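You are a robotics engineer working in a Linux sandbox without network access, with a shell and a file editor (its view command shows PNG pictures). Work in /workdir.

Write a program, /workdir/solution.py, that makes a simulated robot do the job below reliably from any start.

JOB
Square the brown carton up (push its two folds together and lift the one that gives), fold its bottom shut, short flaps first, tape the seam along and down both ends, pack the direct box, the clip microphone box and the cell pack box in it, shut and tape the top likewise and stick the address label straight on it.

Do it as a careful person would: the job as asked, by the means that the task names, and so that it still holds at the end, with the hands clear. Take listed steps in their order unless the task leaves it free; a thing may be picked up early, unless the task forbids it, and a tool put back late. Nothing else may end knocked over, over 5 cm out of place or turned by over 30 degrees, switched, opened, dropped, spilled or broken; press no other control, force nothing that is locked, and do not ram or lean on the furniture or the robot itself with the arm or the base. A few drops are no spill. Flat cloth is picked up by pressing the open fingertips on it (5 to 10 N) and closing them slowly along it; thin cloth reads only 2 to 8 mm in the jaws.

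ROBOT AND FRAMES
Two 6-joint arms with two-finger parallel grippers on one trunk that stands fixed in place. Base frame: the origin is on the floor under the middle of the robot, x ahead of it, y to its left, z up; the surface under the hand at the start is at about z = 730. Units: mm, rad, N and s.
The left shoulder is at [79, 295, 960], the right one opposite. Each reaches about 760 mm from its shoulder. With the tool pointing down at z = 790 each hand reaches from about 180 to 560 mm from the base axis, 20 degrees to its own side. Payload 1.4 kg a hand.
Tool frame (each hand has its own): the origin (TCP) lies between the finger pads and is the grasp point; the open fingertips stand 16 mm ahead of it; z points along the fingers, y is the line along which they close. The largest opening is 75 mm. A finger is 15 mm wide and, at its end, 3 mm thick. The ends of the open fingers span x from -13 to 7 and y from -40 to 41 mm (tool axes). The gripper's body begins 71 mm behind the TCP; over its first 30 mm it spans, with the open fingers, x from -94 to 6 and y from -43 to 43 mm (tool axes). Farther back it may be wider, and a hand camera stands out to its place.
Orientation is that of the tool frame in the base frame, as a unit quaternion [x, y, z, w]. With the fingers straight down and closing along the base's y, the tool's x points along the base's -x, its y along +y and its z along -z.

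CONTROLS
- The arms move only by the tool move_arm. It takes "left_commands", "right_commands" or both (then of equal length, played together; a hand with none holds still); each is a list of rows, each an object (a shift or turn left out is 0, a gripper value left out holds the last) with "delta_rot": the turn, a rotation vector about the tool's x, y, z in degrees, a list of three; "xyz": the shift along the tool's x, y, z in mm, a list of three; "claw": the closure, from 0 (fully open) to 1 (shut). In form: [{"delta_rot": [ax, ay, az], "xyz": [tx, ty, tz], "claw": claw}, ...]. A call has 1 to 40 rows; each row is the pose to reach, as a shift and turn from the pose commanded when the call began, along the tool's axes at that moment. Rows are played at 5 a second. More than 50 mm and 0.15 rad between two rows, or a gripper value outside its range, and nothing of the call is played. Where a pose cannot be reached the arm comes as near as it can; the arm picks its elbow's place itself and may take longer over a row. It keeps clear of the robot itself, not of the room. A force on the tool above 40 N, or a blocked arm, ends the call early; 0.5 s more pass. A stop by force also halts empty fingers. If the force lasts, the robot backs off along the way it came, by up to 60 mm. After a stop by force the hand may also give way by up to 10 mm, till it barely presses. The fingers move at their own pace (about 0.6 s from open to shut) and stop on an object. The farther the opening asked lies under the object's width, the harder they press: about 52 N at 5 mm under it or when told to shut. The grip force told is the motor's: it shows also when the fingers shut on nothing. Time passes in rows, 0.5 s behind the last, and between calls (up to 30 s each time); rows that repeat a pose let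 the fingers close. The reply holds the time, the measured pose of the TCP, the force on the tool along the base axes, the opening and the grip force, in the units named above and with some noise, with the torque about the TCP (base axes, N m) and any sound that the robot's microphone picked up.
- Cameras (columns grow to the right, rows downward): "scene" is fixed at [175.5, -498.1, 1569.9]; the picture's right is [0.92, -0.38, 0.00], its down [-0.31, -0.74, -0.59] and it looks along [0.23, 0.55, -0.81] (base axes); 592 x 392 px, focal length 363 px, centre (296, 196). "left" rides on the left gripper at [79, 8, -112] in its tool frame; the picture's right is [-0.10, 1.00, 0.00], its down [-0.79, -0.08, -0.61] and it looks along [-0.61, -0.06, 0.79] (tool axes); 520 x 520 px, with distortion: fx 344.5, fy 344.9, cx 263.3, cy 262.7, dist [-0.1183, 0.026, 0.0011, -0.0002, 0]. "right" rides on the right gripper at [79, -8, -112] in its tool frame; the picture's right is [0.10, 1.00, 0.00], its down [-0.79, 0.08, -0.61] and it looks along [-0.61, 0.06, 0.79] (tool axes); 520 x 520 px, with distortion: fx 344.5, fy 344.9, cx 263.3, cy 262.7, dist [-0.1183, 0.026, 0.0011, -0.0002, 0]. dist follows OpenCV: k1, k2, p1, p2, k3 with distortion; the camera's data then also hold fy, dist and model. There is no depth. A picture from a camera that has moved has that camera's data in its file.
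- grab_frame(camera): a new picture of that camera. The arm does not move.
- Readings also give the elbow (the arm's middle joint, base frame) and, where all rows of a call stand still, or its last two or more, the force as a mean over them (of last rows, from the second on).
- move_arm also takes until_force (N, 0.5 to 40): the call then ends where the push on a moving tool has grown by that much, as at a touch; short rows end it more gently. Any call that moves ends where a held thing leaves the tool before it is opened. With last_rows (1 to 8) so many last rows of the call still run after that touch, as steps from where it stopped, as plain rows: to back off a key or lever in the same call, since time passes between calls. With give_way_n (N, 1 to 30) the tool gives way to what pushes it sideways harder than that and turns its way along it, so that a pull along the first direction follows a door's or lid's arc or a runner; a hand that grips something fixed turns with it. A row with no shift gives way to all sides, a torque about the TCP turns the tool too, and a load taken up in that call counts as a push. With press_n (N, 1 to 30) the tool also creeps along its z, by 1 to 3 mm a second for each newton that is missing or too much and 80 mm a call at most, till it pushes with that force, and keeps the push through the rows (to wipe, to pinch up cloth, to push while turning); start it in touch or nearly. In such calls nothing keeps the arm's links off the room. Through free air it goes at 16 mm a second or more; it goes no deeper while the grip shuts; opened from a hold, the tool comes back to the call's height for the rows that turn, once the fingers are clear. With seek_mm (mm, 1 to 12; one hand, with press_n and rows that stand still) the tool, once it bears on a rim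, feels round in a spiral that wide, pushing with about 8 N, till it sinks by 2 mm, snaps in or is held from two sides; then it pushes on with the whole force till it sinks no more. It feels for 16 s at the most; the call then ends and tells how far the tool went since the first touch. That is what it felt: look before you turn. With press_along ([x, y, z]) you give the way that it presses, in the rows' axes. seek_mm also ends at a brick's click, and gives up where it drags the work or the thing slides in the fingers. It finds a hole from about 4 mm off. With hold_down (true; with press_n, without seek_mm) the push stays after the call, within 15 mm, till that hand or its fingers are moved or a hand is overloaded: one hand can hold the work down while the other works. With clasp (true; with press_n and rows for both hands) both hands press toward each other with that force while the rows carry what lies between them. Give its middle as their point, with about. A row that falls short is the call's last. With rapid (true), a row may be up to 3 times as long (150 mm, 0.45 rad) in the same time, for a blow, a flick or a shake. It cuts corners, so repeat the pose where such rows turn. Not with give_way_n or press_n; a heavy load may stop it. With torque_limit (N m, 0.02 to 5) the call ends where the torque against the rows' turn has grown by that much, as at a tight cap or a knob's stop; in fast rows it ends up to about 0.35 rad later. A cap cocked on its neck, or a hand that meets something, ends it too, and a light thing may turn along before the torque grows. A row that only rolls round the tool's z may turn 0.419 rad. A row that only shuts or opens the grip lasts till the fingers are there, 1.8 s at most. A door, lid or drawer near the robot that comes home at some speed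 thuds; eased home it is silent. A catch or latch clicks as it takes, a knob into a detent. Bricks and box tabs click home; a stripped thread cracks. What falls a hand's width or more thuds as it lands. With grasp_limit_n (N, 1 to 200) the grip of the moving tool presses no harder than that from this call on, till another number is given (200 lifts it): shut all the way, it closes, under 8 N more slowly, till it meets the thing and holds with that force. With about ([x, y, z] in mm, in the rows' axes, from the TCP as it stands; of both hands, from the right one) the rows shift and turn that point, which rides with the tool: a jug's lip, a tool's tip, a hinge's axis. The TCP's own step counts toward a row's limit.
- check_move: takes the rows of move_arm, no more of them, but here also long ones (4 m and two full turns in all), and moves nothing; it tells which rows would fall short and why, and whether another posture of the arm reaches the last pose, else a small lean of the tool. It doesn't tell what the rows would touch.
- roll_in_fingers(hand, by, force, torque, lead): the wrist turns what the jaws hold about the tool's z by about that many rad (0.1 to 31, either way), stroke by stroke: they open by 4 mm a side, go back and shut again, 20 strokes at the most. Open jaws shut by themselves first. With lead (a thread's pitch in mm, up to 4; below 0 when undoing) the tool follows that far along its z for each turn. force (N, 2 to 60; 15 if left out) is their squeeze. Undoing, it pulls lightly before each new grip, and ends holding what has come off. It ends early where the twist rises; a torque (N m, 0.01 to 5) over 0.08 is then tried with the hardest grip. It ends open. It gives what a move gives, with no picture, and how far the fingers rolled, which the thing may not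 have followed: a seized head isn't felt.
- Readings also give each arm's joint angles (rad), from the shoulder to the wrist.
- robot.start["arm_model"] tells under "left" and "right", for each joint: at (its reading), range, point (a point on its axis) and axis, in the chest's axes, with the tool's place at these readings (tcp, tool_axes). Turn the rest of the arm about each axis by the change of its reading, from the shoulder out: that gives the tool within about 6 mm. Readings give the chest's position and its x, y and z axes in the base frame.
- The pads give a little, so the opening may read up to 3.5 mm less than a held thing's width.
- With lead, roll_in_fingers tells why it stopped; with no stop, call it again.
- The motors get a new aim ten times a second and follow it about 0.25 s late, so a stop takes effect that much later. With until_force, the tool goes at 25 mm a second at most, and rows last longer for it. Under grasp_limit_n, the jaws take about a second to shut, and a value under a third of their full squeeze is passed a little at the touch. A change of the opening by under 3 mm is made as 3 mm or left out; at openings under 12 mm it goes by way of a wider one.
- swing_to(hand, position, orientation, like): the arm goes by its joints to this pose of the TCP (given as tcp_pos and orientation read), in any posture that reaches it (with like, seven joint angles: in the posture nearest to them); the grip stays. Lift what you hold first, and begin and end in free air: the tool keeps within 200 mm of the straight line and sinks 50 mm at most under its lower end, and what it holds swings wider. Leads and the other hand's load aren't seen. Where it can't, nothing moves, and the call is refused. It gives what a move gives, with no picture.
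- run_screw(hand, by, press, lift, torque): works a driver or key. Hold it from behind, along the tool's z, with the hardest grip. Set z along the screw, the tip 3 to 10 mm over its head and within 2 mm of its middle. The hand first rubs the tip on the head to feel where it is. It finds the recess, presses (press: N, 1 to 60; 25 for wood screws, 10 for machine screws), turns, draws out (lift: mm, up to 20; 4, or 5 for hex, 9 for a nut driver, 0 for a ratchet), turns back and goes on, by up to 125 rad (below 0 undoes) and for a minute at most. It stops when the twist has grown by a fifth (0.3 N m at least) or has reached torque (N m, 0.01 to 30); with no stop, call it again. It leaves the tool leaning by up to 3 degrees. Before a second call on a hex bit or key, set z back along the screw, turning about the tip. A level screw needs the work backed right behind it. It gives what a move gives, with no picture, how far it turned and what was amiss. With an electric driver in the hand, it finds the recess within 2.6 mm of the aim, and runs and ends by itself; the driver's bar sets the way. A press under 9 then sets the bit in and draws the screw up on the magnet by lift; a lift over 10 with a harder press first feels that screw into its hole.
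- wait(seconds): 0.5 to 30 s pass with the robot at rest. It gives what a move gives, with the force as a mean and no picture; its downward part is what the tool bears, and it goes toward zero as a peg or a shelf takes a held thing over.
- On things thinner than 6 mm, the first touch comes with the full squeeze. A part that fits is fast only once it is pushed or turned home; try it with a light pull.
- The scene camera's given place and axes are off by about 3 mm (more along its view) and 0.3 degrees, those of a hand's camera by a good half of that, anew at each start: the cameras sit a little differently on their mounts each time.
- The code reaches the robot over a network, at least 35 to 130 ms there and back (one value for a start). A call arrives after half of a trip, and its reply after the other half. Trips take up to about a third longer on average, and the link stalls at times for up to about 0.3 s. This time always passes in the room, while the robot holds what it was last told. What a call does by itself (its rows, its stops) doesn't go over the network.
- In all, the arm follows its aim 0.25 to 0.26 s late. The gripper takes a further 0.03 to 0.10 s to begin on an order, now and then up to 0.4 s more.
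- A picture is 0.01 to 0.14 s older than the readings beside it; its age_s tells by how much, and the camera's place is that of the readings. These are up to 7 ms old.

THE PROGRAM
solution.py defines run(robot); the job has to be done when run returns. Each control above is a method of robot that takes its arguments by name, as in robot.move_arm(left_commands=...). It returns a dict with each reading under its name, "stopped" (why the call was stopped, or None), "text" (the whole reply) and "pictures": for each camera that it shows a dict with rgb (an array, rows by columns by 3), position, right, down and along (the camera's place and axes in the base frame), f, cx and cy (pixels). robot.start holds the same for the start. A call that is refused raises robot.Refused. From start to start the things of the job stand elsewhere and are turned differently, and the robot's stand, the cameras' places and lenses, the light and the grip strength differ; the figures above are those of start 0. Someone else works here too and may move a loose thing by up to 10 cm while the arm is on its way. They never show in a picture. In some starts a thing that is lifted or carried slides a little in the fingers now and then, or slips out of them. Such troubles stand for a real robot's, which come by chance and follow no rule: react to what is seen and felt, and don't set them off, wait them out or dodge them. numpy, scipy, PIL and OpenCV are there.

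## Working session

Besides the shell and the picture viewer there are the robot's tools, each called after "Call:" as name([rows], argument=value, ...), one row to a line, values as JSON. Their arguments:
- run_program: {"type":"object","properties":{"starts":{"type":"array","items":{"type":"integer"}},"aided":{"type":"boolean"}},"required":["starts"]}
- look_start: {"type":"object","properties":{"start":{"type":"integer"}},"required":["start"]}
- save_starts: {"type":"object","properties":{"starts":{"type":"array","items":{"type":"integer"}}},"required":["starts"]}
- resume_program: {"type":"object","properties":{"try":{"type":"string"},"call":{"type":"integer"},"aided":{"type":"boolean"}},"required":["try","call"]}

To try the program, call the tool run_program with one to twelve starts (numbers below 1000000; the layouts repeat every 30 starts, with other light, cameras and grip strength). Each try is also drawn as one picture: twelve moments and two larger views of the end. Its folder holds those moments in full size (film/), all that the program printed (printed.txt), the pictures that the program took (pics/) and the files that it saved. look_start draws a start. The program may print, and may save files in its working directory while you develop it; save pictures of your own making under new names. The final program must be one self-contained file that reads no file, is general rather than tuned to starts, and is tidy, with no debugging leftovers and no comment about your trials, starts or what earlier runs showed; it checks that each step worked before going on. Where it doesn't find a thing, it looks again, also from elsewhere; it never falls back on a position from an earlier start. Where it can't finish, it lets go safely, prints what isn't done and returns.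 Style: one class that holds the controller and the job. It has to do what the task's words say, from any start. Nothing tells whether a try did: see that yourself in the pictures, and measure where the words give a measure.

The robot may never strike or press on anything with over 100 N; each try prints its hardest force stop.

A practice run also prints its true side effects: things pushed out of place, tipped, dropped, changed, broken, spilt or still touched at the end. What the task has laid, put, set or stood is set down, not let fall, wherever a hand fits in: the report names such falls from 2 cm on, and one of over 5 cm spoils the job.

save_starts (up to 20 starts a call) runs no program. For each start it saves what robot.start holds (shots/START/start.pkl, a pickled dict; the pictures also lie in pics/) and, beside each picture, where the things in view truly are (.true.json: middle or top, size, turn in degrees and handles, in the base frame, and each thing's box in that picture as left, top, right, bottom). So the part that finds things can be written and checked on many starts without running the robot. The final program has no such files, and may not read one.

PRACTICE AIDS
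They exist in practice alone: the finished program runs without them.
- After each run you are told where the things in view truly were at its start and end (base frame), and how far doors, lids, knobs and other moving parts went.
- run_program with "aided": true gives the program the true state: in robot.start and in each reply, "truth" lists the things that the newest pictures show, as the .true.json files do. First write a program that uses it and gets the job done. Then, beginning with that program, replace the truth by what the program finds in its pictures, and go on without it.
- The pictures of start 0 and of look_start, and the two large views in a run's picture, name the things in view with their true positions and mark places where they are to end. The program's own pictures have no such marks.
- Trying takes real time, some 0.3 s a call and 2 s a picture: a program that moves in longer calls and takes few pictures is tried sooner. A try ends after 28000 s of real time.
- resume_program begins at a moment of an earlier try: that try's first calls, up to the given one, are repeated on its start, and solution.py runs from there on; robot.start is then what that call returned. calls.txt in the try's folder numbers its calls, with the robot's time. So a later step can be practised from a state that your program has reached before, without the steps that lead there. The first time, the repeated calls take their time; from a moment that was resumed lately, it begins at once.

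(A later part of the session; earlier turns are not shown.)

View /workdir/view/a.png

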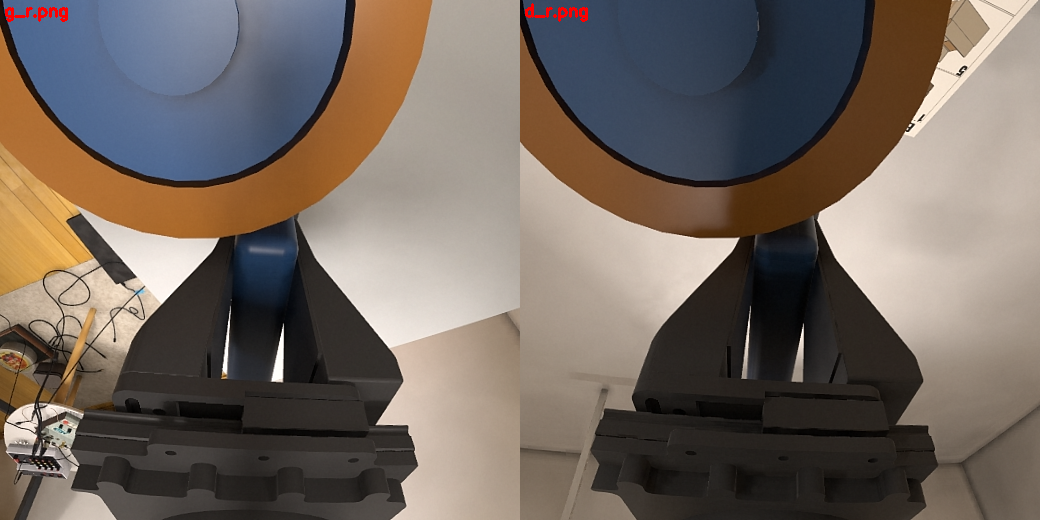

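```bash
cd /workdir && ls dev && cat dev/base.py
```

```text
base.py
cal.pkl
cal.txt
camerr.py
caps.py
dry.py
e1.py
e10.py
e11.py
e12.py
e13.py
e14.py
e15.py
e16.py
e17.py
e18.py
e19.py
e2.py
e20.py
e21.py
e22.py
e23.py
e24.py
e25.py
e26.py
e27.py
e28.py
e29.py
e3.py
e30.py
e31.py
e32.py
e33.py
e34.py
e35.py
e36.py
e37.py
e38.py
e4.py
e5.py
e6.py
e7.py
e8.py
e9.py
fitcal.py
fitmodel.py
fitmodel2.py
fitmodel3.py
gmask.pkl
k1.py
k2.py
k3.py
k4.py
k5.py
k6.py
k7.py
k8.py
k9.py
kin0.py
l.sh
layouts.pkl
m.py
mk.py
mont.py
ortho.py
plotlay.py
s.sh
stiff.py
summ.py
summ2.py
v.py
import numpy as np, cv2, pickle, os, time, json
from scipy.spatial.transform import Rotation as Rot
np.set_printoptions(suppress=True,linewidth=200,precision=2)
def rv(v): return Rot.from_rotvec(np.asarray(v,float)).as_matrix()
def rx(d):
    c,s=np.cos(np.radians(d)),np.sin(np.radians(d)); return np.array([[1,0,0],[0,c,-s],[0,s,c]])
def ry(d):
    c,s=np.cos(np.radians(d)),np.sin(np.radians(d)); return np.array([[c,0,s],[0,1,0],[-s,0,c]])
def rz(d):
    c,s=np.cos(np.radians(d)),np.sin(np.radians(d)); return np.array([[c,-s,0],[s,c,0],[0,0,1]])
DOWN=np.diag([-1.,1,-1])
def A(*a): return np.array(a,float)
def unit(v): return v/np.linalg.norm(v)
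SIDE={'left':1,'right':-1}
LO=A(-2.583,-1.536,0.035,-1.536,0.035,-2.059); HI=A(3.019,2.059,3.054,1.536,3.107,2.059)
def frames(h,q):
    """joint points, axes, tcp, R"""
    sg=-SIDE[h]; d=np.degrees(q)
    P=[A(60,300*SIDE[h],960)]; R=rz(sg*d[0]); X=[A(0,0,sg)]
    P.append(P[-1]+R@A(20,0,0)); X+= [R[:,1]]*3; R=R@ry(d[1])
    P.append(P[-1]+R@A(0,0,264)); R=R@ry(d[2]-90)
    P.append(P[-1]+R@A(245,0,60)); R=R@ry(d[3]-90)
    P.append(P[-1]+R@A(0,0,-74)); X.append(-sg*R[:,0]); R=R@rx(-sg*(d[4]-90))
    P.append(P[-1]); X.append(-sg*R[:,2]); R=R@rz(-sg*d[5])
    return np.array(P),np.array(X),P[-1]+R@A(-44,0,-166.3),R@DOWN
def fk(h,q): return frames(h,q)[2:]
def ik(h,p,R,flip=False):
    sg=-SIDE[h]; W=p-R@A(44,0,166.3)-A(60,300*SIDE[h],960)
    a=np.arctan2(W[1],W[0]); M=rz(-np.degrees(a))@R@DOWN
    z=M[:,2]; b=np.arcsin(np.clip(-z[1],-1,1)); pitch=np.arctan2(z[0],z[2])
    N=rx(-np.degrees(b))@ry(-np.degrees(pitch))@M; c=np.arctan2(N[1,0],N[0,0])
    r=np.hypot(W[0],W[1])-20+74*np.sin(pitch); zz=W[2]+74*np.cos(pitch)
    L2=np.hypot(245,60); D=np.hypot(r,zz); ce=(D*D-264**2-L2**2)/(2*264*L2)
    if abs(ce)>1: return None
    e=np.arccos(ce); q2=np.arctan2(r,zz)-np.arctan2(L2*np.sin(e),264+L2*ce); q3=e+np.arctan2(60,245)
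    q4=(pitch+np.pi-q2-q3+np.pi)%(2*np.pi)-np.pi
    return A(sg*a,q2,q3,q4,np.pi/2-sg*b,-sg*c)
def margin(h,p,R):
    q=ik(h,p,R)
    if q is None: return -1
    m=np.minimum(q-LO,HI-q); m[2]=min(m[2],q[2]-0.40)
    return m.min()
def tool(z,x=None,y=None):
    z=unit(np.asarray(z,float))
    if x is not None:
        x=unit(np.asarray(x,float)-z*np.dot(x,z)); y=np.cross(z,x)
    else:
        y=unit(np.asarray(y,float)-z*np.dot(y,z)); x=np.cross(y,z)
    return np.array([x,y,z]).T
def proj(c,P,R=None,p=None):
    if R is None: R=np.array([c['right'],c['down'],c['along']]).T
    if p is None: p=c['position']
    Q=(np.asarray(P)-p)@R; x=Q[...,0]/Q[...,2]; y=Q[...,1]/Q[...,2]
    if 'dist' in c:
        k1,k2,p1,p2,k3=c['dist']; r=x*x+y*y; g=1+k1*r+k2*r*r
        x,y=x*g+2*p1*x*y+p2*(r+2*x*x),y*g+p1*(r+2*y*y)+2*p2*x*y
    return np.stack([c['f']*x+c['cx'],c.get('fy',c['f'])*y+c['cy']],-1)
import sys
if os.path.exists('.link'): sys.stdout=open('log.txt','w',buffering=1)
CAL={'left':(np.radians(A(-.55,1.28,-.5,3.4,-1.57,-.2)),np.radians(A(.04,-.7,0)),A(12.5,1.6,-3)),
     'right':(np.radians(A(.59,1.25,-.35,4.4,1.03,-.2)),np.radians(A(-.35,-.45,0)),A(18,-1.3,-.8))}
def tfk(h,q):
    dq,w,t=CAL[h]; p,R=fk(h,q+dq); B=A(60,300*SIDE[h],920); Rb=rv(w); return B+Rb@(p-B)+t,Rb@R
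def tik(h,p,R):
    dq,w,t=CAL[h]; B=A(60,300*SIDE[h],920); Rb=rv(w); q=ik(h,Rb.T@(p-t-B)+B,Rb.T@R)
    return None if q is None else q-dq
def tmargin(h,p,R):
    q=tik(h,p,R)
    if q is None: return -1
    m=np.minimum(q-LO,HI-q); m[2]=min(m[2],q[2]-0.30)
    return m.min()
def tcam(h,c,last):
    p0=A(*last[h+'_tcp_pos']); R0=Rot.from_quat(last[h+'_orientation']).as_matrix()
    Rc=np.array([c['right'],c['down'],c['along']]).T
    R0=Rc@camR(h).T if False else R0
    p,R=tfk(h,ik(h,p0,R0)); return R@R0.T@Rc,p+R@R0.T@(c['position']-p0)
def lerp(a,b,t): return a[0]+(b[0]-a[0])*t,a[1]@rv(Rot.from_matrix(a[1].T@b[1]).as_rotvec()*t)
def gap(a,b,step,astep): return max(np.linalg.norm(a[0]-b[0])/step,Rot.from_matrix(a[1].T@b[1]).magnitude()/astep)
RESUME=None
LOUD=True
class Dev:
    def __init__(s,robot):
        s.r=robot; s.last=robot.start; s.cmd={}; s.n=0; s.truth={}
        for h in SIDE: s.cmd[h]=s.pose(h)
        if RESUME: s.cmd={h:tfk(h,A(*RESUME[h])) for h in SIDE}
    def rpose(s,h): return np.array(s.last[h+'_tcp_pos'],float),Rot.from_quat(s.last[h+'_orientation']).as_matrix()
    def pose(s,h): return tfk(h,ik(h,*s.rpose(h)))
    def q(s,h): return np.delete(s.last[h+'_joint angles'],2)
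    def F(s,h): return A(*s.last.get(h+'_mean force',s.last[h+'_contact_force']))
    def rows(s,h,poses,claw=None):
        p0,R0=fk(h,tik(h,*s.cmd[h])); out=[]
        for k,P in enumerate(poses):
            p,R=fk(h,tik(h,*P))
            d={'xyz':(R0.T@(p-p0)).tolist(),'delta_rot':np.degrees(Rot.from_matrix(R0.T@R).as_rotvec()).tolist()}
            if claw is not None: d['claw']=float(claw if np.isscalar(claw) else claw[k])
            out.append(d)
        return out
    def go(s,left=None,right=None,**kw):
        return s.path(None if left is None else [left],None if right is None else [right],**kw)
    def path(s,left=None,right=None,step=30,astep=0.11,claw={},hold=0,**kw):
        T={h:[s.cmd[h]]+list(t) for h,t in(('left',left),('right',right)) if t is not None}
        P={h:[] for h in T}
        for i in range(len(next(iter(T.values())))-1):
            n=max(1,int(np.ceil(max(gap(t[i],t[i+1],step,astep) for t in T.values())-1e-6)))
            for h,t in T.items(): P[h]+=[lerp(t[i],t[i+1],k/n) for k in range(1,n+1)]
        return s.play({h:L+[L[-1]]*hold for h,L in P.items()},claw,**kw)
    def rel(s,h,v,**kw): return s.go(**{h:(s.cmd[h][0]+v,s.cmd[h][1])},**kw)
    def jgo(s,left=None,right=None,claw={},hold=0,**kw):
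        T={h:t for h,t in(('left',left),('right',right)) if t is not None}
        for h,t in T.items():
            if tmargin(h,*t)<0: raise Exception(f'unreachable {h} {t[0]} {tik(h,*t)}')
        Q={h:(tik(h,*s.cmd[h]),tik(h,*t)) for h,t in T.items()}
        n=1
        while True:
            P={h:[tfk(h,a+(b-a)*k/n) for k in range(n+1)] for h,(a,b) in Q.items()}
            if all(gap(a,b,40,.13)<1 for L in P.values() for a,b in zip(L,L[1:])): break
            n+=1
        return s.play({h:L[1:]+[L[-1]]*hold for h,L in P.items()},claw,**kw)
    def play(s,P,claw={},**kw):
        n=len(next(iter(P.values())))
        for h in P:
            for p,R in P[h]:
                if tmargin(h,p,R)<0.0: raise Exception(f'unreachable {h} {p} {tik(h,p,R)}')
        for i in range(0,n,40):
            a={h+'_commands':s.rows(h,P[h][i:i+40],claw.get(h) if np.isscalar(claw.get(h,0)) else claw[h][i:i+40]) for h in P}
            s.last=s.r.move_arm(**a,**kw); s.n+=1
            for h in P: s.cmd[h]=P[h][i:i+40][-1]
            if not s.last['stopped']: pickle.dump([(h,tik(h,*s.cmd[h]),ik(h,*s.rpose(h)),s.last[h+'_contact_force'],s.last[h+'_wrist_torque']) for h in P],open('stiff.pkl','ab'))
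            if LOUD and s.last.get('heard'): print('   heard',s.last['heard'],s.last['t'])
            ex={k:v for k,v in s.last.items() if k not in KNOWN and 'joints allow' not in k and 'mean force' not in k}
            if ex and not s.last['stopped']: print('EXTRA',ex)
            if s.last['stopped']:
                print('STOP',s.last['stopped'][:90])
                for h in P: s.cmd[h]=s.pose(h)
            open('cmd.txt','a').write(json.dumps([s.last['t'],{h:tik(h,*s.cmd[h]).tolist() for h in SIDE}])+'\n')
            if s.last['stopped']: break
        return s.last
    def grip(s,h,c,n=1,**kw): return s.play({h:[s.cmd[h]]*n},{h:c},**kw)
    def wait(s,t): s.last=s.r.wait(seconds=t); s.n+=1
    def pic(s,c,name=None):
        r=s.r.grab_frame(camera=c); p=r['pictures'][c]; s.n+=1
        if name:
            pickle.dump((r,s.last),open(name+'.pkl','wb')); cv2.imwrite(name+'.png',p['rgb'][:,:,::-1])
        if 'truth' in r: s.truth.update({t['name']:t for t in r['truth']}); s.fresh={t['name'] for t in r['truth']}
        return r
    def state(s):
        o='   '
        for n in sorted(s.fresh):
            t=s.truth[n]
            if 'now' in t: o+=' '+''.join(w[0] if w not in('front','back') else w[0].upper() for w in n.split()[2:])+f"={t['now']:.0f}"
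        k=carton(s)
        if k: o+=f" C{k[0].round(0)} U{k[1][:,0]} H{k[1][:,2]}".replace('. ',' ')
        print(o)
    def snap(s,name,cams=('scene',),hands=('left','right')):
        s.show(name,hands); fr=set()
        for c in cams: s.pic(c,name+'_'+c[0]); fr|=s.fresh
        s.fresh=fr; s.state()
    def show(s,tag='',hands=('left','right')):
        o=f"{tag} n={s.n} t={s.last['t']:.1f}"
        for h in hands:
            p,R=s.pose(h); c,Rc=s.cmd[h]
            o+=f" | {h[0]} p={p.round(0)} e={(p-c).round(0)} er={np.degrees(Rot.from_matrix(R@Rc.T).magnitude()):.1f} F={s.F(h).round(0)} w={s.last[h+'_width']}"
        print(o.replace('. ',' ').replace('.]',']'))
KNOWN={'stops so far','stopped','text','t','truth','pictures','chest position','chest axes'}|{h+k for h in SIDE for k in('_tcp_pos','_orientation','_contact_force','_wrist_torque','_width','_gripper_force','_joint angles','_elbow')}
CAMP={'left':A(79,8,-112),'right':A(79,-8,-112)}
def camR(h):
    s=SIDE[h]; al=unit(A(-0.61,-0.061*s,0.79)); ri=unit(A(-0.0995*s,0.995,0)); ri=unit(ri-al*(ri@al)); return np.array([ri,np.cross(al,ri),al]).T
def look(h,target,dist,R,px=(0,-0.42)):
    d=R@camR(h)@unit(A(px[0],px[1],1))
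    return np.asarray(target,float)-d*dist-R@CAMP[h],R
def radial(h,p): return np.degrees(np.arctan2(p[1]-300*SIDE[h],p[0]-60))

def tip(p,R,off=(0,0,16)): return np.asarray(p,float)-R@np.asarray(off,float),R
HOME={h:(A(250,400*SIDE[h],1000),rz(28*SIDE[h])@DOWN) for h in SIDE}
ROLLER=A(141.5,-50.5,0)
def gunR(psi,alpha):
    """upright gun pulled along azimuth psi with the handle raised by alpha"""
    s=A(np.cos(np.radians(psi)),np.sin(np.radians(psi)),0); a=np.radians(alpha); z=A(0,0,1)
    X=-(s*np.cos(a)+z*np.sin(a)); Y=z*np.cos(a)-s*np.sin(a); return np.array([X,Y,np.cross(X,Y)]).T
def held(roller,Rg,G): return roller+Rg@(G[0]-ROLLER),Rg@G[1]

KJ=A(300,300,300,13,13.3,10)
def torq(h,q,pt,F,M=None):
    P,X,_,_=frames(h,q); t=np.array([X[j]@np.cross((pt-P[j])/1000,F) for j in range(6)])
    return t if M is None else t+X@M
def push(h,pose,*loads):
    """command that makes the tool rest at pose while it exerts forces F at points pt"""
    q=tik(h,*pose)
    if q is None: raise Exception(f'unreachable {h} {pose[0]}')
    off=fk(h,q)[0]-pose[0]
    return tfk(h,q+sum(torq(h,q,pt+off,F) for pt,F in loads)/KJ)
def gunpose(pose,G):
    Rg=pose[1]@G[1].T; return pose[0]-Rg@(G[0]-ROLLER),Rg
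def carton(d):
    """centre, axes (U toward left wall, V toward back, H toward top), shear angle from truth"""
    T={n:d.truth[n] for n in d.fresh}; a=90
    for n,f in(('left wall',lambda v:v),('right wall',lambda v:v),('back wall',lambda v:180-v)):
        if 'brown carton '+n in T: a=f(T['brown carton '+n]['now'])
    c,s=np.cos(np.radians(a)),np.sin(np.radians(a)); e=A(-c,s,0)
    W={'front':-70*e,'back':70*e,'left':A(100,0,0),'right':A(-100,0,0)}; M=[];P=[]
    for w,m in W.items():
        t=T.get('brown carton' if w=='front' else f'brown carton {w} wall')
        if t: M.append(m); P.append(t['centre'])
        for end,sg in(('top',1),('bottom',-1)):
            t=T.get(f'brown carton {w} {end} flap')
            if t: M.append(m+A(0,0,sg*(51 if w in('front','back') else 47))); P.append(t['pivot'])
    M=np.array(M);P=np.array(P,float)
    if len(M)<3: return None
    R=Rot.align_vectors(P-P.mean(0),M-M.mean(0))[0].as_matrix(); return P.mean(0)-R@M.mean(0),R,a
def clasp(h,c,phi,beta,half=100,yaw=0):
    s=SIDE[h]; t=np.radians(phi); b=np.radians(beta)
    u=A(np.sin(t),0,-np.cos(t)); n=A(0,-s,0); z=n*np.cos(b)+u*np.sin(b)
    R=rz(yaw)@tool(z,x=u*np.cos(b)-n*np.sin(b))
    return tip(A(*c)-rz(yaw)@n*half,R,(6 if beta<0 else -9,0,16))
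def cshow(d):
    k=carton(d)
    if k: print('    C',k[0].round(0),'U',k[1][:,0],'H',k[1][:,2],'a',k[2])
    return k
def fork(edge,pitch,gam,depth,low=0):
    B=ry(90-pitch); R=tool(B@rz(gam)@A(1,0,0),y=B@A(0,0,-1))
    return edge+R@A(0,-low,depth-16),R
def stand(d):
    """centre and yaw frame (x across, y along the seam) of the standing carton"""
    d.pic('scene'); c,Q,a=carton(d); U=Q[:,0]*np.sign(Q[1,0]); return c,rz(np.degrees(np.arctan2(-U[0],U[1])))
def side(h,lean,pit=10):
    s=SIDE[h]; l=np.radians(lean); return ry(-pit)@tool(A(0,-s*np.sin(l),-np.cos(l)),x=A(0,s*np.cos(l),-np.sin(l)))
GX=-42
G1=(A(GX-30,-17,-2),DOWN); G2=(A(GX,-17,-2),rz(180)@DOWN)
def lying(c,yaw,G,up=0): R=rz(yaw); return A(c[0],c[1],759+up)+R@G[0],R@G[1]
def takegun(d):
    d.pic('scene'); t=d.truth['blue tape gun']; c=A(*t['centre']); yaw=t['yaw']
    d.jgo(right=lying(c,yaw,G1,110),claw={'right':.1}); d.go(right=lying(c,yaw,G1),step=15,hold=1); d.grip('right',1,2,grasp_limit_n=200)
    p=lying(c,yaw,G1)[0]+A(20,20,0); y2=radial('right',p)+88; c2=p-rz(y2)@G1[0]
    W=lambda P,cc,y:push('right',P,(A(cc[0],cc[1],759)+rz(y)@A(25,0,0),A(0,0,3.5)))
    d.go(right=W(lying(c,yaw,G1,15),c,yaw),step=8); d.go(right=W(lying(c2,y2,G1,15),c2,y2)); d.go(right=lying(c2,y2,G1),step=5,hold=1); d.grip('right',.1,3)
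    d.go(right=lying(c2,y2,G1,70)); d.jgo(right=lying(c2,y2,G2,70)); d.pic('scene'); t=d.truth['blue tape gun']; print(c2,y2,t['centre'],t['yaw'])
    if abs(t['yaw']-y2)<15: c2=A(*t['centre']); y2=t['yaw']
    d.go(right=lying(c2,y2,G2,-3),step=15,hold=1); d.grip('right',1,3)
    d.go(right=W(lying(c2,y2,G2,120),c2,y2),step=15)
def gun(p,Rg,F=None,W=3.5):
    """command for the roller at p pressing with F"""
    L=[(p+Rg@(A(25,0,0)-ROLLER),A(0,0,W))]+([(p,F)] if F is not None else [])
    return push('right',held(p,Rg,G2),*L)
def gshow(d):
    r,Rg=gunpose(d.pose('right'),G2); t=d.truth['blue tape gun']; r2=A(*t['centre'])+Rg@ROLLER
    print('    roller',r.round(0),'true~',r2.round(0),'al',round(np.degrees(np.arcsin(-Rg[2,0])),1))
class Tape:
    def __init__(s,d):
        s.d=d; s.c,s.Y=stand(d); s.top=s.c+A(0,0,55); s.psi=90+np.degrees(np.arctan2(s.Y[1,0],s.Y[0,0])); s.corr=A(0,0,0)
    def where(s):
        r,Rg=gunpose(s.d.pose('right'),G2); return s.Y.T@(r-s.top),np.degrees(np.arctan2(-Rg[2,0],-(s.Y.T@Rg)[1,0]))
    def to(s,y,z,al,Fy=0,Fz=0,n=1,step=8,tag=None):
        p=A(3,y,z); F=A(0,Fy,Fz)
        for k in range(n):
            r=s.d.go(right=gun(s.top+s.Y@(p+s.corr),gunR(s.psi,al),s.Y@F),step=step,hold=1)
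            e=p-s.where()[0]
            if Fy: e[1]=0
            if Fz: e[2]=0
            s.corr+=np.clip(.6*e,-6,6)
        w=s.where(); s.d.pic('scene',tag and tag+'_s'); k=carton(s.d); T=s.d.truth
        print(f"{tag or ''} {y} {z} -> {w[0].round(0)} al{w[1]:.0f} corr{s.corr.round(0)} F{s.d.F('right').round(0)} {r.get('heard','')} C{k[0].round(0)} H{k[1][:2,2]}".replace('. ',' ').replace('.]',']'),*[f"{T.get('brown carton '+f+' top flap',{'now':-1})['now']:.0f}" for f in('front','back')])
KNOWN.add('heard')
def strad(h,c,pitch,lean,half=104,yaw=0,w=75):
    s=SIDE[h]; R=rz(yaw)@ry(-pitch)@rx(-s*lean)@DOWN
    return tip(c+rz(yaw)@A(0,s*half,0),R,(-1.5,s*w/2,16))
def yawof(Y): return np.degrees(np.arctan2(Y[1,0],Y[0,0]))
def slide(d,c1,yaw1,z=812,F=8):
    c,Y=stand(d); yaw=yawof(Y)
    def S(c,yaw,F,out=0,up=0):
        o={}; p=A(c[0],c[1],z+up)+rz(yaw)@A(-44,0,0)
        for h in SIDE:
            n=rz(yaw)@A(0,-SIDE[h],0); o[h]=push(h,strad(h,p,52,42,104+out-.35*F,yaw),(p-n*104,n*F))
        return o
    d.jgo(**S(c,yaw,0,18,130),claw={'left':0,'right':0}); d.go(**S(c,yaw,0,15)); d.go(**S(c,yaw,0,3),step=10); d.go(**S(c,yaw,F),step=6,hold=1)
    d.go(**S(c1,yaw1,F),step=15,hold=1); d.go(**S(c1,yaw1,0),step=6); d.go(**S(c1,yaw1,0,15)); d.go(**S(c1,yaw1,0,18,130))
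DIM={'direct box':(100,50,36),'clip microphone box':(110,44,32),'cell pack box':(62,52,30)}
def grasp(c,az,name,off,th=0,up=0,lean=0):
    R=rz(az-90)@ry(lean)@rx(th)@rz(-90)@DOWN
    return tip(c+rz(az)@A(off,0,0)+A(0,0,DIM[name][2]-11+up),R,(-1.5,0,16))
def pick(d,name,off,th=0,az=None):
    t=d.truth[name]; c=A(*t['centre'][:2],730); y=t['yaw']
    az=max((y,y+180),key=lambda a:tmargin('left',*grasp(c,a,name,off,th))) if az is None else az
    w=DIM[name][1]
    d.jgo(left=grasp(c,az,name,off,th,70),claw={'left':max(0,1-(w+16)/75)}); d.go(left=grasp(c,az,name,off,th),step=15,hold=2)
    d.grip('left',1,3,grasp_limit_n=18); d.go(left=grasp(c,az,name,off,th,80),step=15,hold=3); d.show(name,['left'])
def park(d,n,c,az,off,th=0):
    d.truth[n]=dict(centre=c,yaw=az)
    P=lambda u:grasp(c,az,n,off,th,u); d.jgo(left=P(60)); d.go(left=P(-1),step=10,hold=1); d.grip('left',0,2); d.go(left=P(80))
```

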